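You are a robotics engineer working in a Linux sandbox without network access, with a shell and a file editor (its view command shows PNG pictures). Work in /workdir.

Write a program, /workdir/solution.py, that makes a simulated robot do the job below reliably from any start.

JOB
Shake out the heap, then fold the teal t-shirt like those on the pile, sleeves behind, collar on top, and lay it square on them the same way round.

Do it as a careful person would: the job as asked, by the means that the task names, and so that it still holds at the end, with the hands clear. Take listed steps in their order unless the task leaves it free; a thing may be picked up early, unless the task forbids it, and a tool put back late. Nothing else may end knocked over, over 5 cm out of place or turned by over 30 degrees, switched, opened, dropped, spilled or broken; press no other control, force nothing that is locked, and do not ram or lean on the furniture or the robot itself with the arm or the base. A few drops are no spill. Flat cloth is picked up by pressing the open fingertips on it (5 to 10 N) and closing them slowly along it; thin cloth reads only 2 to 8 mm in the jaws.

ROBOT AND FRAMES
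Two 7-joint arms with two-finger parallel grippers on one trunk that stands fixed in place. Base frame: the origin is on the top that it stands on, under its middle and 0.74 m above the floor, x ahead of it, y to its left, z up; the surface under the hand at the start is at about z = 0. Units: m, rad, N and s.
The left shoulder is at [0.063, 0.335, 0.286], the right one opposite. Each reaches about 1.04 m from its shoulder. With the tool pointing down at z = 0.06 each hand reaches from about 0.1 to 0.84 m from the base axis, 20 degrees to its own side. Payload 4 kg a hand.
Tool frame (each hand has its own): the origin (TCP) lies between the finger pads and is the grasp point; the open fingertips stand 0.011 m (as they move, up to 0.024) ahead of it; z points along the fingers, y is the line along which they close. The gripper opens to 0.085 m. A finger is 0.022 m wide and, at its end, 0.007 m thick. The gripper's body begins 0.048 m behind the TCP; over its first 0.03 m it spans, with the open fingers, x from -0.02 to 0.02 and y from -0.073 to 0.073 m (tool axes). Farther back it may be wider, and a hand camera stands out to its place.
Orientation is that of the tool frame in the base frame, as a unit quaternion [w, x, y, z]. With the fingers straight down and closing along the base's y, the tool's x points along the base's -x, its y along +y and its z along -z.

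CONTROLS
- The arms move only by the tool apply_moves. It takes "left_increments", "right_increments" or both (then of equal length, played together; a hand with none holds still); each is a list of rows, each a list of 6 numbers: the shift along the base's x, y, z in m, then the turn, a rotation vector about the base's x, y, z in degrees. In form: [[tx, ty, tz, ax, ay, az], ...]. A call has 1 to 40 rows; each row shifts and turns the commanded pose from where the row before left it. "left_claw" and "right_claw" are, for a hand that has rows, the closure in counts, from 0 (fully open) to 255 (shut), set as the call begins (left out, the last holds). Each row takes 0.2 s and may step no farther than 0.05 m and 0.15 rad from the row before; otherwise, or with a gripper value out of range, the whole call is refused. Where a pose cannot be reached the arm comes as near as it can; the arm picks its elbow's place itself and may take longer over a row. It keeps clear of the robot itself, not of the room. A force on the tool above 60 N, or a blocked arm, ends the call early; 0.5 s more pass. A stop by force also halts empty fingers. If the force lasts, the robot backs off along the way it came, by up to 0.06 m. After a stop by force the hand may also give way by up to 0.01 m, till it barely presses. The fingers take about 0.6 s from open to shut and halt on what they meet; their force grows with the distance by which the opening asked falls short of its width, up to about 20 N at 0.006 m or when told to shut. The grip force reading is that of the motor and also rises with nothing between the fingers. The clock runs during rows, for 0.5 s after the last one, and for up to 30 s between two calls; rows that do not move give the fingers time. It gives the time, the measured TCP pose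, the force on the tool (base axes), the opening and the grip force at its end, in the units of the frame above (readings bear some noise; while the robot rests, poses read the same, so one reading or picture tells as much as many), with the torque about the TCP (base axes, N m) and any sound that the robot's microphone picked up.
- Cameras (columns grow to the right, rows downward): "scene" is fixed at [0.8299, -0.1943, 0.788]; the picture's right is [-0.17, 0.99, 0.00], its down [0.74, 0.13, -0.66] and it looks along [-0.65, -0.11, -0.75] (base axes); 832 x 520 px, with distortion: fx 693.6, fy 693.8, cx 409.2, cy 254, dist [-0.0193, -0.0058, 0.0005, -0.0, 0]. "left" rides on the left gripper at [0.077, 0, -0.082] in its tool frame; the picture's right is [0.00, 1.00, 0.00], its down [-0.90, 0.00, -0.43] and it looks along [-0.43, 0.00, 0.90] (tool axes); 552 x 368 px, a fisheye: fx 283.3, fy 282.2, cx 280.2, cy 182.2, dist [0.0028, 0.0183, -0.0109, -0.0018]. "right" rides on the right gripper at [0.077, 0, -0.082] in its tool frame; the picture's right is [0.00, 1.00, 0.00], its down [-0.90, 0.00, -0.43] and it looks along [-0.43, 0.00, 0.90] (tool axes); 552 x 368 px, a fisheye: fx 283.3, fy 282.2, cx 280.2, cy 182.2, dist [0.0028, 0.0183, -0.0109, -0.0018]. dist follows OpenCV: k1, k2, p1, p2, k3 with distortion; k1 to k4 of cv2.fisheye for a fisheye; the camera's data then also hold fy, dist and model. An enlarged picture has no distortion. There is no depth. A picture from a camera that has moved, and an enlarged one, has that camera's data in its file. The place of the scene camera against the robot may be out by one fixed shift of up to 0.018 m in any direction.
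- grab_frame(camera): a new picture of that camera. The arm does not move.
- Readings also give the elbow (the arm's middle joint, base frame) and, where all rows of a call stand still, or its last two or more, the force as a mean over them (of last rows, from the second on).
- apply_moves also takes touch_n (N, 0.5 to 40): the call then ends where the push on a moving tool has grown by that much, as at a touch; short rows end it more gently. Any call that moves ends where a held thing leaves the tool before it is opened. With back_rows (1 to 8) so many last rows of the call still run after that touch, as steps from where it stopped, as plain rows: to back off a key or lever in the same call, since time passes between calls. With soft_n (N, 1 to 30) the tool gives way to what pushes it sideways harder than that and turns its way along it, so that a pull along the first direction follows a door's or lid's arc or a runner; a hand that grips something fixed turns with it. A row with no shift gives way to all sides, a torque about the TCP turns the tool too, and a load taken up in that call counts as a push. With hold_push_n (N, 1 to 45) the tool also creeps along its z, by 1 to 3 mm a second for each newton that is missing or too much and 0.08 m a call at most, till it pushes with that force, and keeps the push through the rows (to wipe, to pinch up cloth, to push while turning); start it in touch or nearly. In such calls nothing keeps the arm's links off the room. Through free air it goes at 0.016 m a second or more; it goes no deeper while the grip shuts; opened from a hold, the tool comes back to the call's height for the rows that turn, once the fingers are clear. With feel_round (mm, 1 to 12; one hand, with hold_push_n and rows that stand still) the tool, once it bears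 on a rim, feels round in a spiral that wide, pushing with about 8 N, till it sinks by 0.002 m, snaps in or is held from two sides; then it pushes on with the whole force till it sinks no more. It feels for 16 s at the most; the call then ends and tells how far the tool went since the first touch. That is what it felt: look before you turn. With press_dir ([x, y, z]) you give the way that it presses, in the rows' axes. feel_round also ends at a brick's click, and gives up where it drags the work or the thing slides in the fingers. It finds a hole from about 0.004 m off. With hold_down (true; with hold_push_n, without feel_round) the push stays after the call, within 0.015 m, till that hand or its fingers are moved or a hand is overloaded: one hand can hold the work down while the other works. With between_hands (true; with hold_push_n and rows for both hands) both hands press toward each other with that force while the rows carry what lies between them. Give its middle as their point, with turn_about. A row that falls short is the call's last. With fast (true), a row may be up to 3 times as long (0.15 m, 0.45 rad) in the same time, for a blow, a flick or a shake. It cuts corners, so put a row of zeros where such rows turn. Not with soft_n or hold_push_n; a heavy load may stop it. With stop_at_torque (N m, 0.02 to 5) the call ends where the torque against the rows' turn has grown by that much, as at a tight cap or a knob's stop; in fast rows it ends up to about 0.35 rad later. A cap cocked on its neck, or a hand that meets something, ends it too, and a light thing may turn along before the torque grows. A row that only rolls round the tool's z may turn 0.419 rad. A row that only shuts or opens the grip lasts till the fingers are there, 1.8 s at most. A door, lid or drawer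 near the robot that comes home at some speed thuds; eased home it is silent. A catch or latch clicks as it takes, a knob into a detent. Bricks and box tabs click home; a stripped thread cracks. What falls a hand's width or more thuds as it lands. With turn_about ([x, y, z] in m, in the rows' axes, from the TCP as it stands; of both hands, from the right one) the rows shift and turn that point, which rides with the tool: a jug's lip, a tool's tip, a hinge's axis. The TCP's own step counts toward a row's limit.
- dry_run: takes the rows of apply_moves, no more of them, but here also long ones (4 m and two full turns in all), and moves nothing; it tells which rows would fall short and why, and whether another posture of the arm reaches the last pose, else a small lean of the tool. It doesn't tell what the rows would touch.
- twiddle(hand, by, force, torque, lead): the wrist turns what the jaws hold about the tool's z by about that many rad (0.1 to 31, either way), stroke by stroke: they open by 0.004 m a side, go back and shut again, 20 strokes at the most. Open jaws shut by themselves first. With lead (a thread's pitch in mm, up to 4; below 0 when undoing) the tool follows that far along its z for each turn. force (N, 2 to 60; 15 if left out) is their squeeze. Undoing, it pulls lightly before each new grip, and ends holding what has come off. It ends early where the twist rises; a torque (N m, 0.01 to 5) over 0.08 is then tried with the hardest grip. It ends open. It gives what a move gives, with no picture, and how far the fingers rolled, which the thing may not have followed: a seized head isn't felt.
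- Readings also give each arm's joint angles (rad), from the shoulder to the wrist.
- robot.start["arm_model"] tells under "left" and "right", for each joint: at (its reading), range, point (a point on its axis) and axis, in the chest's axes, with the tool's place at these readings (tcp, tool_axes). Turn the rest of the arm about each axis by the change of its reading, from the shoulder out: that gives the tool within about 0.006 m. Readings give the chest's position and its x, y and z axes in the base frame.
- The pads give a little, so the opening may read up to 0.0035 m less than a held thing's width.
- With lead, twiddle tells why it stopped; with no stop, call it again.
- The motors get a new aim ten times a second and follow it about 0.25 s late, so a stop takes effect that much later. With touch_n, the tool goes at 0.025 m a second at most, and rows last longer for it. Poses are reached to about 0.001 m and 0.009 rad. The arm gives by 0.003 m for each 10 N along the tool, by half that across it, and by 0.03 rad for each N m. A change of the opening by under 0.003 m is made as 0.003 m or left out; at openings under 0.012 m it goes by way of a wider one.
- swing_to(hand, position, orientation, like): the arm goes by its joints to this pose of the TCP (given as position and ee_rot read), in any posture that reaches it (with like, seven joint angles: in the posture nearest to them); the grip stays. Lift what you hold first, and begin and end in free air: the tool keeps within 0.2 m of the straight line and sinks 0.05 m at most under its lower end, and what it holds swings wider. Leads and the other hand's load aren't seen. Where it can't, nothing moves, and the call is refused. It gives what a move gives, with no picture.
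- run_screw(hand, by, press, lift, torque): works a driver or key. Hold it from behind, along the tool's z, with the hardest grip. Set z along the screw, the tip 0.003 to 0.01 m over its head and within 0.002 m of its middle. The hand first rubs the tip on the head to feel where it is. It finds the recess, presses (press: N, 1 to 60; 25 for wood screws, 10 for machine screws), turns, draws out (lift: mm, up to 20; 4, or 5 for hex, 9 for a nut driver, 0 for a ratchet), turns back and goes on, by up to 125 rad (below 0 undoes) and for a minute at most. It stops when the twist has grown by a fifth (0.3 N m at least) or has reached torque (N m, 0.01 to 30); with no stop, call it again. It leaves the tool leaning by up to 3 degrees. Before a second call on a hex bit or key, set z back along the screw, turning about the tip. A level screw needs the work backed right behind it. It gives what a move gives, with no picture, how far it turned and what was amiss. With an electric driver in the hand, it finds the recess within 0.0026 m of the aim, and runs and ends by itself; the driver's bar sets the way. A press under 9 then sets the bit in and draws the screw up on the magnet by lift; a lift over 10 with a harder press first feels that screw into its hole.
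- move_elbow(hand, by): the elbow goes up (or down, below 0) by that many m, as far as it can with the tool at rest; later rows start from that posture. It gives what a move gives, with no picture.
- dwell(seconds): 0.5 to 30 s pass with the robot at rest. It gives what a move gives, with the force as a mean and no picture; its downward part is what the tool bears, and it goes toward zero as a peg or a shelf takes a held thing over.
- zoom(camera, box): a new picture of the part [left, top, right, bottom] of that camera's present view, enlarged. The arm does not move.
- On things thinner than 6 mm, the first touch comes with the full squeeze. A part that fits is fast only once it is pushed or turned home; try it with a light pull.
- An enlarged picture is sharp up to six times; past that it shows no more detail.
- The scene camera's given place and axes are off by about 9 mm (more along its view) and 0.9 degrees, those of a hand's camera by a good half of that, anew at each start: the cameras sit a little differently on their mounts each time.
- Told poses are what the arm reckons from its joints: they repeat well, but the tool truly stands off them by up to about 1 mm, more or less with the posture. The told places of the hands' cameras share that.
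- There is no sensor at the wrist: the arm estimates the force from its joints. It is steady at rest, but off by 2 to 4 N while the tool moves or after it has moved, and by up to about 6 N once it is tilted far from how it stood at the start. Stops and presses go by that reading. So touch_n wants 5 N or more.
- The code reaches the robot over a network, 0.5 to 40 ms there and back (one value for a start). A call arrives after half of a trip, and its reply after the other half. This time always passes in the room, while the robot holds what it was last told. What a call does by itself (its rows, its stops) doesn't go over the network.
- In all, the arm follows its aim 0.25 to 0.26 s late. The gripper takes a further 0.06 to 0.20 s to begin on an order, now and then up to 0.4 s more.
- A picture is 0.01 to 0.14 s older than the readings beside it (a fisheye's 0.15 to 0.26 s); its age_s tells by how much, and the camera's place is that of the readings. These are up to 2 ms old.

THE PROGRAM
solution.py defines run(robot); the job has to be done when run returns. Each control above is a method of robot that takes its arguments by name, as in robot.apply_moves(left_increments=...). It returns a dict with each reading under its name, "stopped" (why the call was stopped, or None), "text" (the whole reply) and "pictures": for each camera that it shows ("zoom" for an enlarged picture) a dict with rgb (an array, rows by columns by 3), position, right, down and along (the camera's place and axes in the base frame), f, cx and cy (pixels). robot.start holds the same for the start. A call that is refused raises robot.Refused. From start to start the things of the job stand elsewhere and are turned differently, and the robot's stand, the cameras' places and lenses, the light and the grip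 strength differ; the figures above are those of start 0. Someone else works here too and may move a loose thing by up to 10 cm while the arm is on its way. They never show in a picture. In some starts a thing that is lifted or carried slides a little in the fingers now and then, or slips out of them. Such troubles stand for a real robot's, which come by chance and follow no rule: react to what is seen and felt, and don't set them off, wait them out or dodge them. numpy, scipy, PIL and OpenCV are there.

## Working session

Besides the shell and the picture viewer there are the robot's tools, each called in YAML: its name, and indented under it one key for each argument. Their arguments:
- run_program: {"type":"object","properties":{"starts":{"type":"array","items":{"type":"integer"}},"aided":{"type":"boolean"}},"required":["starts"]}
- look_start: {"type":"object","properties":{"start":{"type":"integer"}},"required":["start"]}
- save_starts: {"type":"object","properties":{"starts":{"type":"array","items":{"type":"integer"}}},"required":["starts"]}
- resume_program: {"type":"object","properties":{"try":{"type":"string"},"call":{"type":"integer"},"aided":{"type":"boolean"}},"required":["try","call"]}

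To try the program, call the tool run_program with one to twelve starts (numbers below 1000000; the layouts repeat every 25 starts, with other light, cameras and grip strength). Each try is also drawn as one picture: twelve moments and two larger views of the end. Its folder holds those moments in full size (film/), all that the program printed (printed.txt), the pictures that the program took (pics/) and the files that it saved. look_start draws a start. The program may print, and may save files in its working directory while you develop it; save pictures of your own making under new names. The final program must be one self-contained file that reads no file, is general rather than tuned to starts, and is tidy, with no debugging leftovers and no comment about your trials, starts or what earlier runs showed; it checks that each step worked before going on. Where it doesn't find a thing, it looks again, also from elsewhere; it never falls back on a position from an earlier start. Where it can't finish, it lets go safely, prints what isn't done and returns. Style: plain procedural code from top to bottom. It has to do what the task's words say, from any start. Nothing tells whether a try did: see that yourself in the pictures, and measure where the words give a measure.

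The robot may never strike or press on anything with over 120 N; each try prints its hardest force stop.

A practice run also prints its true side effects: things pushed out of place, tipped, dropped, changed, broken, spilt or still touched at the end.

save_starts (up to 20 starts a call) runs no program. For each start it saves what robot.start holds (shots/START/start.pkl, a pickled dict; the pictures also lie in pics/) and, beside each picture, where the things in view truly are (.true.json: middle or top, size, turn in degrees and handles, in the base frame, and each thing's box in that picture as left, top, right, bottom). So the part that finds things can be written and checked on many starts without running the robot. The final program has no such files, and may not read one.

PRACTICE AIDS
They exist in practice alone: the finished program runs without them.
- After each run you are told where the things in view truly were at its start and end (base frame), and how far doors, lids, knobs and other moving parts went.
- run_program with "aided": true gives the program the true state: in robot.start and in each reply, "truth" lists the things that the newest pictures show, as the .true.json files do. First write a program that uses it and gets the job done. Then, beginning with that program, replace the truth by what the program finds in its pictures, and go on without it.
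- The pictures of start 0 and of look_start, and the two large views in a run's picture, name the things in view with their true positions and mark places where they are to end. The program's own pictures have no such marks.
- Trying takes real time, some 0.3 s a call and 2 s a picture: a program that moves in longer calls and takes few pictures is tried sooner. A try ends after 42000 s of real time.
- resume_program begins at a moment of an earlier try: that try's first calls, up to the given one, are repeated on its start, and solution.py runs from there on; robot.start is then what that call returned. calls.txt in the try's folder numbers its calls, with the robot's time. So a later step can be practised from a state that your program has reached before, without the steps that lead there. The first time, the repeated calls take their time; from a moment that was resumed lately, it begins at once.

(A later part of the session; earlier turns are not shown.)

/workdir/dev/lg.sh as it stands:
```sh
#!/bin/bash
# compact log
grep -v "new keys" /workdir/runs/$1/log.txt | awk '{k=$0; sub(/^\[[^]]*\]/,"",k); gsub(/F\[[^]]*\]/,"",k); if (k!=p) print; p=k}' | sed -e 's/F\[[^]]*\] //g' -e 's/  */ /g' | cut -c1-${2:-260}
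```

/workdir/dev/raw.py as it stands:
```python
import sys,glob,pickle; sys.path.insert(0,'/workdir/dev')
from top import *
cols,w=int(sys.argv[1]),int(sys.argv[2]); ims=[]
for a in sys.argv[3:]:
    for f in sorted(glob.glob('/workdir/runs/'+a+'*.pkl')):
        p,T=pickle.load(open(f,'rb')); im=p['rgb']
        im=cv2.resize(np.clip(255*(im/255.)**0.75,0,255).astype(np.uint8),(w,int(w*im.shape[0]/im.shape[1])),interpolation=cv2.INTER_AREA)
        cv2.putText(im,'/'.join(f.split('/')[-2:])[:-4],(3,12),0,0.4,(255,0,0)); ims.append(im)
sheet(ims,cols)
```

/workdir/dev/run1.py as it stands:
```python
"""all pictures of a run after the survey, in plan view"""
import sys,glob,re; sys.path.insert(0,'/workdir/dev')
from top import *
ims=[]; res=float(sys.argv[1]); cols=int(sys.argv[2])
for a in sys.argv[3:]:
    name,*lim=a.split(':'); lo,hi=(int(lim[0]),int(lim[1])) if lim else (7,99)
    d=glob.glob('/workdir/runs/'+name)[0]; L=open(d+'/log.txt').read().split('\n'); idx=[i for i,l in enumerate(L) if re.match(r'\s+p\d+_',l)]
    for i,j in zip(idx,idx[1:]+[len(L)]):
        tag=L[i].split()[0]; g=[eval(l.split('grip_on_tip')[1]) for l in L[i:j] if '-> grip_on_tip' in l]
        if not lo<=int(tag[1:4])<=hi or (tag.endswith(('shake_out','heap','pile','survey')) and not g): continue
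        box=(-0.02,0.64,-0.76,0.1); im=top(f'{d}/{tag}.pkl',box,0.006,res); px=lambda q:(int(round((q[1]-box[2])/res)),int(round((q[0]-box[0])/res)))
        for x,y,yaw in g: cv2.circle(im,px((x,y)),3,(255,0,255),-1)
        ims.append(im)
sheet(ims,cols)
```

View /workdir/pics/m.png

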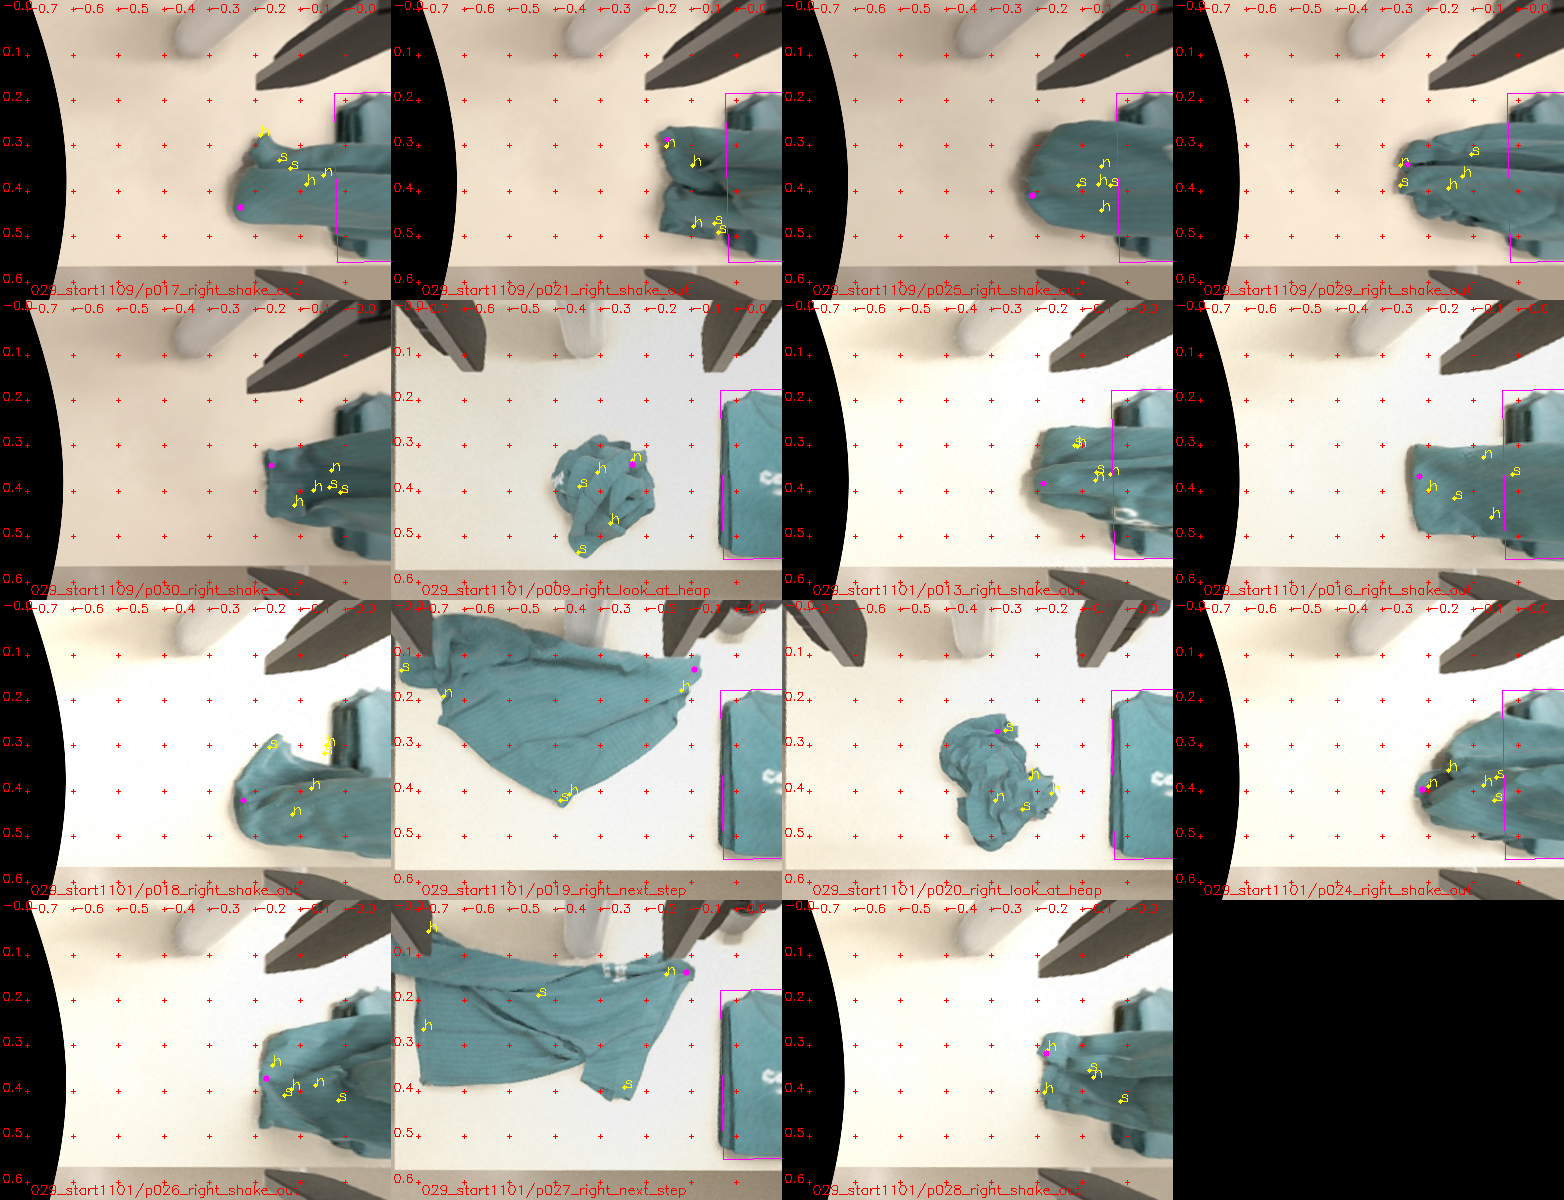

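```bash
cd /workdir/dev; python run1.py 0.0022 4 029_start1102:12:40 029_start1108:12:24 029_start1118:9:18; ./lg.sh 029_start1103 200 | grep -B12 -A3 "fell short" | cut -c1-230; echo; ./lg.sh 029_start1108 300| grep -B5 -A3 "PRINT.*blocked" | cut -c1-300
```

```text
[3038s t=173.6 c95] shake_out<next_step | l [ 0.57 -0.154 0.174] g3.2/30 q[-0.2 -0.8 -2.6 1.3 -0.4 1.2 1.8] | r [ 0.286 -0.047 0.124] g5.5/30 q[ 0.4 -0.6 -2.1 2.1 -0.7 0.8 0.2]
[3060s t=174.7 c96] set_jaws<let_go | l [ 0.57 -0.154 0.174] g3.2/30 q[-0.2 -0.8 -2.6 1.3 -0.4 1.2 1.8] | r [ 0.286 -0.047 0.124] g40.5/0 q[ 0.4 -0.6 -2.1 2.1 -0.7 0.8 0.2]
[3077s t=175.4 c97] let_go<shake_out | l [ 0.57 -0.154 0.174] g3.2/30 q[-0.2 -0.8 -2.6 1.3 -0.4 1.2 1.8] | r [ 0.289 -0.048 0.174] g40.5/0 q[ 0.4 -0.5 -2. 1.9 -0.6 1. 0.1]
[3134s t=178.3 c98] lay_down<next_step | l [ 0.554 -0.241 0.531] g3.2/30 q[-0.2 -0.3 -2.4 0.9 -0.5 1.8 0.9] | r [0.217 0.194 0.324] g40.5/0 q[ 0.7 -0.6 -2.1 1.2 -0.5 1.6 -0.1]
 !! left hand out of reach, approached as far as the arm can row 10 (row 10: the arm would meet the robot's body; short by 0.009 m and 0.035 rad)
[3158s t=180.0 c99] swing_to swing<swing_to_point | l [ 0.554 -0.241 0.531] g3.2/30 q[-0.1 -0.4 -2. 0.9 -0.7 1.9 1. ] | r [0.217 0.194 0.324] g40.5/0 q[ 0.7 -0.6 -2.1 1.2 -0.5 1.6 -0.1]
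[3170s t=180.8 c100] swing_to swing<swing_to_point | l [ 0.554 -0.241 0.531] g3.2/30 q[-0.1 -0.3 -2. 0.9 -0.7 1.9 1. ] | r [0.217 0.194 0.324] g40.5/0 q[ 0.7 -0.6 -2.2 1.2 -0.5 1.6 -0.1]
[3181s t=181.5 c101] lay_down<next_step | l [ 0.554 -0.241 0.532] g3.2/30 q[-0.1 -0.3 -2. 0.9 -0.7 1.9 1. ] | r [0.217 0.194 0.325] g40.5/0 q[ 0.7 -0.6 -2.2 1.2 -0.5 1.6 -0.1]
 !! left hand out of reach, approached as far as the arm can row 1 (row 1: the arm would meet the robot's body; short by 0.022 m and 0.105 rad)
[3194s t=182.2 c102] swing_to swing<swing_to_point | l [ 0.554 -0.241 0.532] g3.2/30 q[-0.1 -0.3 -2. 0.9 -0.7 1.9 1. ] | r [0.217 0.194 0.324] g40.5/0 q[ 0.7 -0.6 -2.2 1.2 -0.5 1.6 -0.1]
[3210s t=183.7 c104] lay_down<next_step | l [ 0.554 -0.241 0.533] g3.2/30 q[-0.1 -0.4 -2. 0.9 -0.7 1.9 1. ] | r [0.217 0.194 0.324] g40.5/0 q[ 0.7 -0.6 -2.2 1.2 -0.5 1.6 -0.1]
 !! left hand out of reach, approached as far as the arm can row 1 (row 1: the arm would meet the robot's body; short by 0.022 m and 0.087 rad)
PRINT A step failed: a hand fell short of its aim
[3308s t=188.5 c105] lay_down<next_step | l [ 0.501 -0.355 0.274] g3.2/31 q[ 0.8 -0.2 -1.6 1.9 -0.2 1. -0.2] | r [0.217 0.194 0.324] g40.5/0 q[ 0.7 -0.6 -2.2 1.2 -0.5 1.6 -0.1]
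[3370s t=190.6 c106] lay_down<next_step | l [ 0.44 -0.102 0.043] g3.2/30 q[-0.3 -1.1 -2.2 1.4 -0.9 1.1 0.1] | r [0.217 0.194 0.324] g40.5/0 q[ 0.7 -0.6 -2.2 1.2 -0.5 1.6 -0.1]
[3393s t=191.7 c107] set_jaws<let_go | l [ 0.441 -0.102 0.044] g40.5/0 q[-0.3 -1.1 -2.2 1.4 -0.9 1.1 0.1] | r [0.217 0.194 0.324] g40.5/0 q[ 0.7 -0.6 -2.2 1.2 -0.5 1.6 -0.1]

[8406s t=370.8 c199] pinch<pick_up | l [0.44 0.44 0.324] g85.1/0 q[-0.3 0.2 0. 1.6 -0. 1.4 0. ] | r [ 0.082 -0.745 0.031] g6.4/35 q[-1.5 0.7 0. 2. -0. 0.5 1.5]
[8426s t=371.5 c200] pinch<pick_up | l [0.44 0.44 0.324] g85.1/0 q[-0.3 0.2 0. 1.6 -0. 1.4 0. ] | r [ 0.082 -0.744 0.032] g6.4/34 q[-1.5 0.7 0. 2. -0. 0.5 1.5]
[8458s t=372.4 c201] pinch<pick_up | l [0.44 0.44 0.324] g85.1/0 q[-0.3 0.2 0. 1.6 -0. 1.4 0. ] | r [ 0.082 -0.742 0.075] g6.4/34 q[-1.5 0.6 0. 1.9 -0. 0.6 1.5]
[8664s t=378.7 c202] lay_down<next_step | l [0.44 0.44 0.324] g85.1/0 q[-0.3 0.2 0. 1.6 -0. 1.4 0. ] | r [ 0.372 -0.629 0.665] g5.5/32 q[ 0.1 -0.6 0.6 2. -1. 0. 1.4]
 !! stopped stopped in row 15 (right hand): the arm was blocked (upper arm on something outside); the commanded pose is now the measured one
PRINT A step failed: stopped in row 15 (right hand): the arm was blocked (upper arm on something outside); the commanded pose is now the measured one
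[8779s t=382.9 c203] lay_down<next_step | l [0.44 0.44 0.324] g85.1/0 q[-0.3 0.2 0. 1.6 -0. 1.4 0. ] | r [ 0.445 -0.597 0.432] g5.5/31 q[-0.5 0.2 0.1 1.3 -0. 1.4 0. ]
[8842s t=385.7 c204] lay_down<next_step | l [0.44 0.44 0.324] g85.1/0 q[-0.3 0.2 0. 1.6 -0. 1.4 0. ] | r [ 0.398 -0.171 0.044] g5.5/31 q[ 0.3 0.6 -0.2 2.1 0.3 0.4 -0.3]
[8859s t=386.8 c205] set_jaws<let_go | l [0.44 0.44 0.324] g85.1/0 q[-0.3 0.2 0. 1.6 -0. 1.4 0. ] | r [ 0.398 -0.171 0.044] g40.5/0 q[ 0.3 0.6 -0.2 2.1 0.3 0.4 -0.3]
```

View /workdir/pics/m.png

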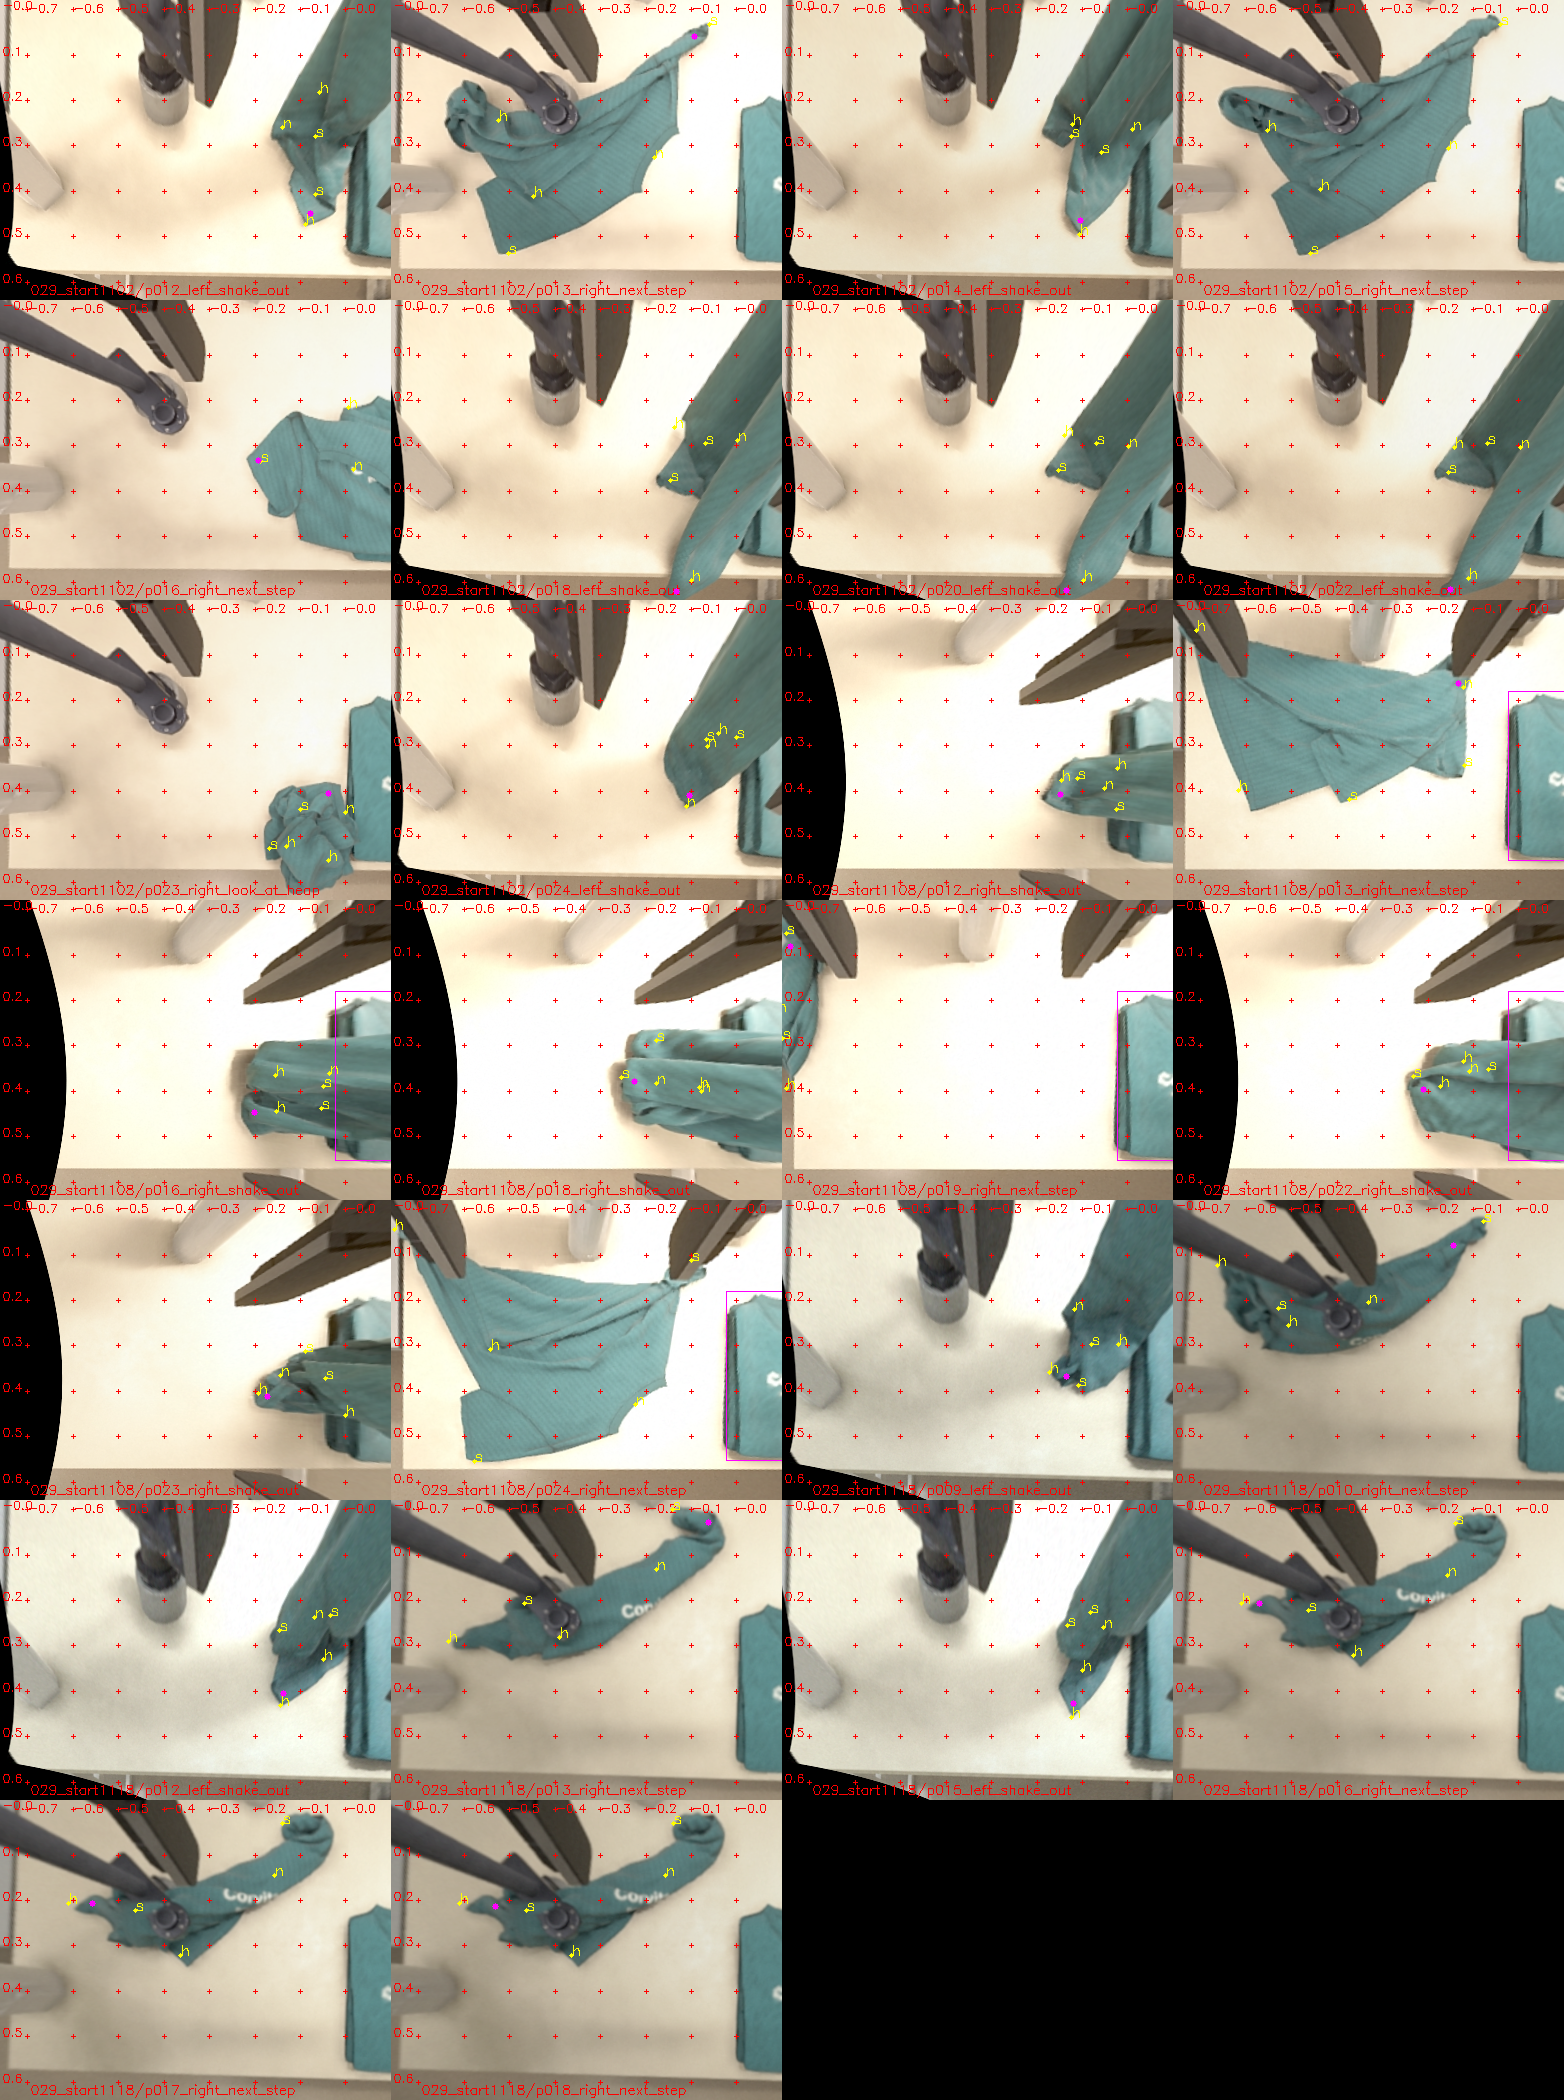

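```bash
cd /workdir/dev; cat trail.py; ./lg.sh 029_start1108 300| sed -e 's/q\[[^]]*\]//g' | grep -B12 -A1 "p019" | cut -c1-160; echo;  ./lg.sh 029_start1102 300| sed -e 's/q\[[^]]*\]//g' | grep -B16 -A1 "p016" | cut -c1-160; for d in ../runs/*/; do s=${d##*start}; s=${s%%[_/]*}; m=$((s%25)); if [ $m = 2 -o $m = 3 -o $m = 6 -o $m = 18 ]; then echo -n "$(basename $d) "; fi; done
```

```text
"""first trail pictures in plan view with the tip and pinch"""
import sys,glob,re; sys.path.insert(0,'/workdir/dev')
from top import *
from mock import load
m=load('/workdir/src/sol.py'); ims=[]; want=sys.argv[1]
for d in sorted(sum([glob.glob('/workdir/runs/'+a+'*') for a in sys.argv[2:]],[])):
    fs=sorted(glob.glob(d+'/p*_shake_out.pkl'))
    if not fs: continue
    p,T=pickle.load(open(fs[0],'rb')); m.rig.update(p['rig']); rig=m.rig
    if want!='NB'[int(rig['behind'])]: continue
    near=rig['pile']['near']; hold=np.array((0.29,near-0.08) if rig['behind'] else (0.38,min(near-0.03,-0.06))); way=m.unit(np.array(rig['landing'])-hold)
    P=m.teal_patches(m.plan_view(p,0.008),m.beside_pile()); rim=m.outline(P[0]); tip=rim[np.argmax(rim@way)]; g=m.grip_on_tip(P[0],tip)
    log=open(d+'/log.txt').read(); sh=re.findall(r'-> find_shoulders (.)',log); gap=re.findall(r'shake_out<next_step.*? g([\d.]+)/.*? g([\d.]+)/',log)
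    print(d[-13:],'trail %.3f'%((tip-hold)@way),sh[:1],gap[:1])
    box=(0.2,0.56,-0.26,0.08) if rig['behind'] else (0.22,0.58,-0.36,0.0); res=0.0014
    im=top(fs[0],box,0.008,res); px=lambda q:(int(round((q[1]-box[2])/res)),int(round((q[0]-box[0])/res)))
    cv2.circle(im,px(tip),3,(255,0,255)); cv2.circle(im,px(g),3,(255,0,0),-1); ims.append(im)
sheet(ims,7)
[7413s t=324.2 c175] pinch<take_lowest_corner | l [ 0.37 -0.048 0.549] g0.0/30  | r [ 0.378 -0.224 0.028] g14.0/5 
[7477s t=325.6 c176] pinch<take_lowest_corner | l [ 0.37 -0.048 0.549] g0.0/31  | r [ 0.378 -0.225 0.028] g9.7/14 
[7537s t=326.9 c177] pinch<take_lowest_corner | l [ 0.37 -0.048 0.549] g0.0/31  | r [ 0.378 -0.225 0.028] g7.6/36 
[7569s t=327.6 c178] pinch<take_lowest_corner | l [ 0.371 -0.048 0.549] g0.0/31  | r [ 0.378 -0.226 0.029] g7.6/36 
[7610s t=328.5 c179] pinch<take_lowest_corner | l [ 0.371 -0.048 0.549] g0.0/31  | r [ 0.377 -0.227 0.073] g7.6/35 
 -> take_lowest_corner 0.6345
[7817s t=333.7 c180] shake_out<next_step | l [ 0.671 -0.093 0.518] g0.0/30  | r [ 0.671 -0.728 0.518] g7.1/34 
[7984s t=338.6 c181] shake_out<next_step | l [ 0.14 -0.103 0.044] g0.0/30  | r [ 0.052 -0.736 0.044] g7.6/36 
[8059s t=340.9 c182] set_jaws<let_go | l [ 0.139 -0.103 0.044] g50.4/0  | r [ 0.052 -0.735 0.043] g49.7/0 
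[8105s t=342.8 c183] let_go<shake_out | l [ 0.14 -0.103 0.173] g50.4/0  | r [ 0.05 -0.735 0.172] g49.7/0 
[8108s t=345.6 c184] look_down<next_step | l [0.379 0.099 0.323] g85.1/0  | r [ 0.429 -0.389 0.482] g85.1/0 
[8109s t=346.6 c185] dwell wait<look_down | l [0.379 0.099 0.323] g85.1/0  | r [ 0.429 -0.389 0.482] g85.1/0 
 p019_right_next_step call 186
 -> find_pile {'middle': [0.3706, 0.1112], 'yaw': -1.1688, 'length': 0.3418, 'width': 0.2826, 'top': 0.0332, 'print': [[0.384, 0.0824], [0.3859, 0.1582]], 'slan

[6152s t=295.3 c150] pinch<fold_in_half | l [ 0.447 -0.315 0.026] g16.0/2  | r [ 0.105 -0.114 0.03 ] g14.0/3 
[6178s t=296.2 c151] pinch<fold_in_half | l [ 0.448 -0.315 0.026] g6.8/4  | r [ 0.105 -0.114 0.03 ] g7.2/4 
[6371s t=301.7 c152] pinch<fold_in_half | l [ 0.448 -0.315 0.026] g6.8/3  | r [ 0.105 -0.114 0.03 ] g7.2/4 
[6446s t=303.6 c153] pinch<fold_in_half | l [ 0.448 -0.315 0.028] g2.0/31  | r [ 0.105 -0.113 0.031] g3.2/32 
[6480s t=304.6 c154] pinch<fold_in_half | l [ 0.447 -0.315 0.074] g2.0/31  | r [ 0.105 -0.112 0.075] g2.9/32 
[6622s t=310.0 c155] fold_in_half<next_step | l [ 0.255 -0.139 0.674] g2.0/30  | r [0.209 0.271 0.676] g2.9/31 
[6667s t=312.0 c156] dwell wait<fold_in_half | l [ 0.256 -0.139 0.674] g2.0/31  | r [0.209 0.271 0.676] g2.9/30 
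[6763s t=315.4 c157] fold_in_half<next_step | l [ 0.575 -0.14 0.354] g2.0/31  | r [0.56 0.275 0.38 ] g2.9/31 
[6870s t=318.5 c158] fold_in_half<next_step | l [ 0.242 -0.131 0.036] g2.0/31  | r [0.234 0.279 0.068] g2.9/30 
[6909s t=319.6 c159] set_jaws<fold_in_half | l [ 0.242 -0.131 0.036] g35.3/0  | r [0.234 0.279 0.067] g34.7/0 
[6944s t=320.8 c160] fold_in_half<next_step | l [ 0.21 -0.13 0.044] g35.3/0  | r [0.199 0.279 0.075] g34.7/0 
[6958s t=321.5 c161] set_jaws<let_go | l [ 0.21 -0.13 0.044] g35.3/0  | r [0.199 0.279 0.075] g34.7/0 
[6963s t=322.6 c162] let_go<fold_in_half | l [ 0.212 -0.128 0.174] g35.3/0  | r [0.204 0.274 0.175] g34.7/0 
[6965s t=325.5 c163] swing_to swing<swing_to_point | l [ 0.212 -0.128 0.174] g35.3/0  | r [0.204 0.274 0.174] g34.7/0 
[6968s t=329.2 c164] look_down<next_step | l [ 0.683 -0.436 0.324] g84.8/0  | r [ 0.335 -0.1 0.483] g85.1/0 
[6969s t=330.2 c165] dwell wait<look_down | l [ 0.683 -0.436 0.324] g84.8/0  | r [ 0.335 -0.1 0.483] g85.1/0 
 p016_right_next_step call 166
 -> find_pile None
018_start602 018_start603 018_start606 018_start618 018_start627 018_start628 018_start631 018_start643 018_start656 018_start668 019_start602 020_start602 021_start602 022_start602 022_start603 022_start606 022_start618 022_start627 022_start628 022_start631 022_start643 022_start652 022_start653 022_start656 022_start668 023_start602 023_start603 023_start606 023_start618 023_start627 023_start628 023_start631 023_start643 023_start652 023_start653 023_start656 023_start668 024_start677 024_start678 024_start681 024_start693 024_start702 024_start703 024_start706 024_start718 024_start727 024_start728 024_start731 024_start743 025_start752 025_start753 025_start756 025_start768 025_start777 025_start778 025_start781 025_start793 028_start1002 028_start1003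 028_start1006 028_start1018 029_start1102 029_start1103 029_start1106 029_start1118 
```

```bash
cd /workdir/dev; ./lg.sh 029_start1108 300| sed -e 's/q\[[^]]*\]//g' | grep -B28 "c175" | cut -c1-140; ls ../runs/029_start1102/film; python raw.py 3 520 029_start1102/p015 029_start1102/p016 029_start1102/p017 029_start1102/p018 029_start1102/p008 029_start1102/p009
```

```text
[6249s t=276.4 c149] pinch<pick_up | l [ 0.402 -0.168 0.158] g75.2/0  | r [ 0.3 -0.72 0.323] g40.7/0 
[6269s t=278.2 c150] pinch<pick_up | l [ 0.401 -0.169 0.038] g75.2/0  | r [ 0.3 -0.72 0.323] g40.7/0 
[6295s t=279.3 c151] pinch<pick_up | l [ 0.4 -0.17 0.02] g75.9/2  | r [ 0.3 -0.72 0.323] g40.7/0 
[6322s t=280.5 c152] pinch<pick_up | l [ 0.401 -0.171 0.024] g60.5/2  | r [ 0.3 -0.72 0.323] g40.7/0 
[6348s t=281.7 c153] pinch<pick_up | l [ 0.4 -0.171 0.027] g45.3/2  | r [ 0.3 -0.72 0.323] g40.7/0 
[6376s t=282.9 c154] pinch<pick_up | l [ 0.4 -0.171 0.029] g28.8/1  | r [ 0.3 -0.72 0.323] g40.7/0 
[6406s t=284.1 c155] pinch<pick_up | l [ 0.4 -0.171 0.03 ] g14.5/2  | r [ 0.3 -0.72 0.323] g40.7/0 
[6430s t=285.0 c156] pinch<pick_up | l [ 0.401 -0.171 0.03 ] g7.6/11  | r [ 0.3 -0.72 0.323] g40.7/0 
[6565s t=290.5 c157] pinch<pick_up | l [ 0.401 -0.171 0.03 ] g7.6/12  | r [ 0.3 -0.72 0.323] g40.7/0 
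[6586s t=291.2 c158] pinch<pick_up | l [ 0.401 -0.17 0.031] g6.9/9  | r [ 0.3 -0.72 0.323] g40.7/0 
[6610s t=292.1 c159] pinch<pick_up | l [ 0.4 -0.169 0.075] g6.4/7  | r [ 0.3 -0.72 0.323] g40.7/0 
[6688s t=295.4 c160] shake<shake | l [ 0.368 -0.228 0.883] g6.4/6  | r [ 0.3 -0.72 0.323] g40.7/0 
[6872s t=302.3 c161] shake<shake | l [ 0.369 -0.229 0.883] g6.4/6  | r [ 0.3 -0.72 0.323] g40.7/0 
[6913s t=304.0 c162] take_lowest_corner<shake_out | l [ 0.323 -0.447 0.799] g6.4/6  | r [ 0.3 -0.72 0.323] g40.7/0 
[6996s t=307.5 c163] take_lowest_corner<shake_out | l [ 0.37 -0.047 0.617] g6.4/6  | r [ 0.38 -0.537 0.303] g85.1/0 
[7017s t=308.5 c164] dwell wait<take_lowest_corner | l [ 0.37 -0.047 0.617] g6.4/6  | r [ 0.38 -0.536 0.303] g85.1/0 
 p017_right_shake_out call 165
[7085s t=311.8 c166] take_lowest_corner<shake_out | l [ 0.37 -0.048 0.548] g6.4/6  | r [ 0.38 -0.536 0.304] g85.1/0 
[7103s t=312.8 c167] dwell wait<take_lowest_corner | l [ 0.37 -0.048 0.548] g6.4/6  | r [ 0.38 -0.536 0.304] g85.1/0 
 p018_right_shake_out call 168
 -> grip_on_tip [0.3779, -0.226, 0]
[7155s t=315.3 c169] pinch<take_lowest_corner | l [ 0.37 -0.048 0.548] g6.4/6  | r [ 0.377 -0.227 0.154] g65.1/0 
[7212s t=318.0 c170] swing_to swing<swing_to_point | l [ 0.37 -0.048 0.548] g6.4/6  | r [ 0.378 -0.227 0.154] g65.1/0 
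[7239s t=319.1 c171] pinch<take_lowest_corner | l [ 0.37 -0.048 0.547] g6.4/7  | r [ 0.378 -0.226 0.038] g65.5/1 
[7276s t=320.2 c172] pinch<take_lowest_corner | l [ 0.37 -0.048 0.548] g6.0/5  | r [ 0.379 -0.225 0.021] g66.5/4 
[7316s t=321.4 c173] pinch<take_lowest_corner | l [ 0.37 -0.048 0.548] g6.0/5  | r [ 0.379 -0.225 0.025] g49.2/3 
[7368s t=323.0 c174] pinch<take_lowest_corner | l [ 0.371 -0.048 0.549] g0.0/30  | r [ 0.38 -0.226 0.028] g32.0/0 
 !! stopped stopped in row 1 (left hand): the held thing left the tool; the commanded pose is now the measured one
[7413s t=324.2 c175] pinch<take_lowest_corner | l [ 0.37 -0.048 0.549] g0.0/30  | r [ 0.378 -0.224 0.028] g14.0/5 
00_0s.png
01_29s.png
02_55s.png
03_79s.png
04_109s.png
05_140s.png
06_188s.png
07_237s.png
08_302s.png
09_375s.png
10_468s.png
11_561s.png
```

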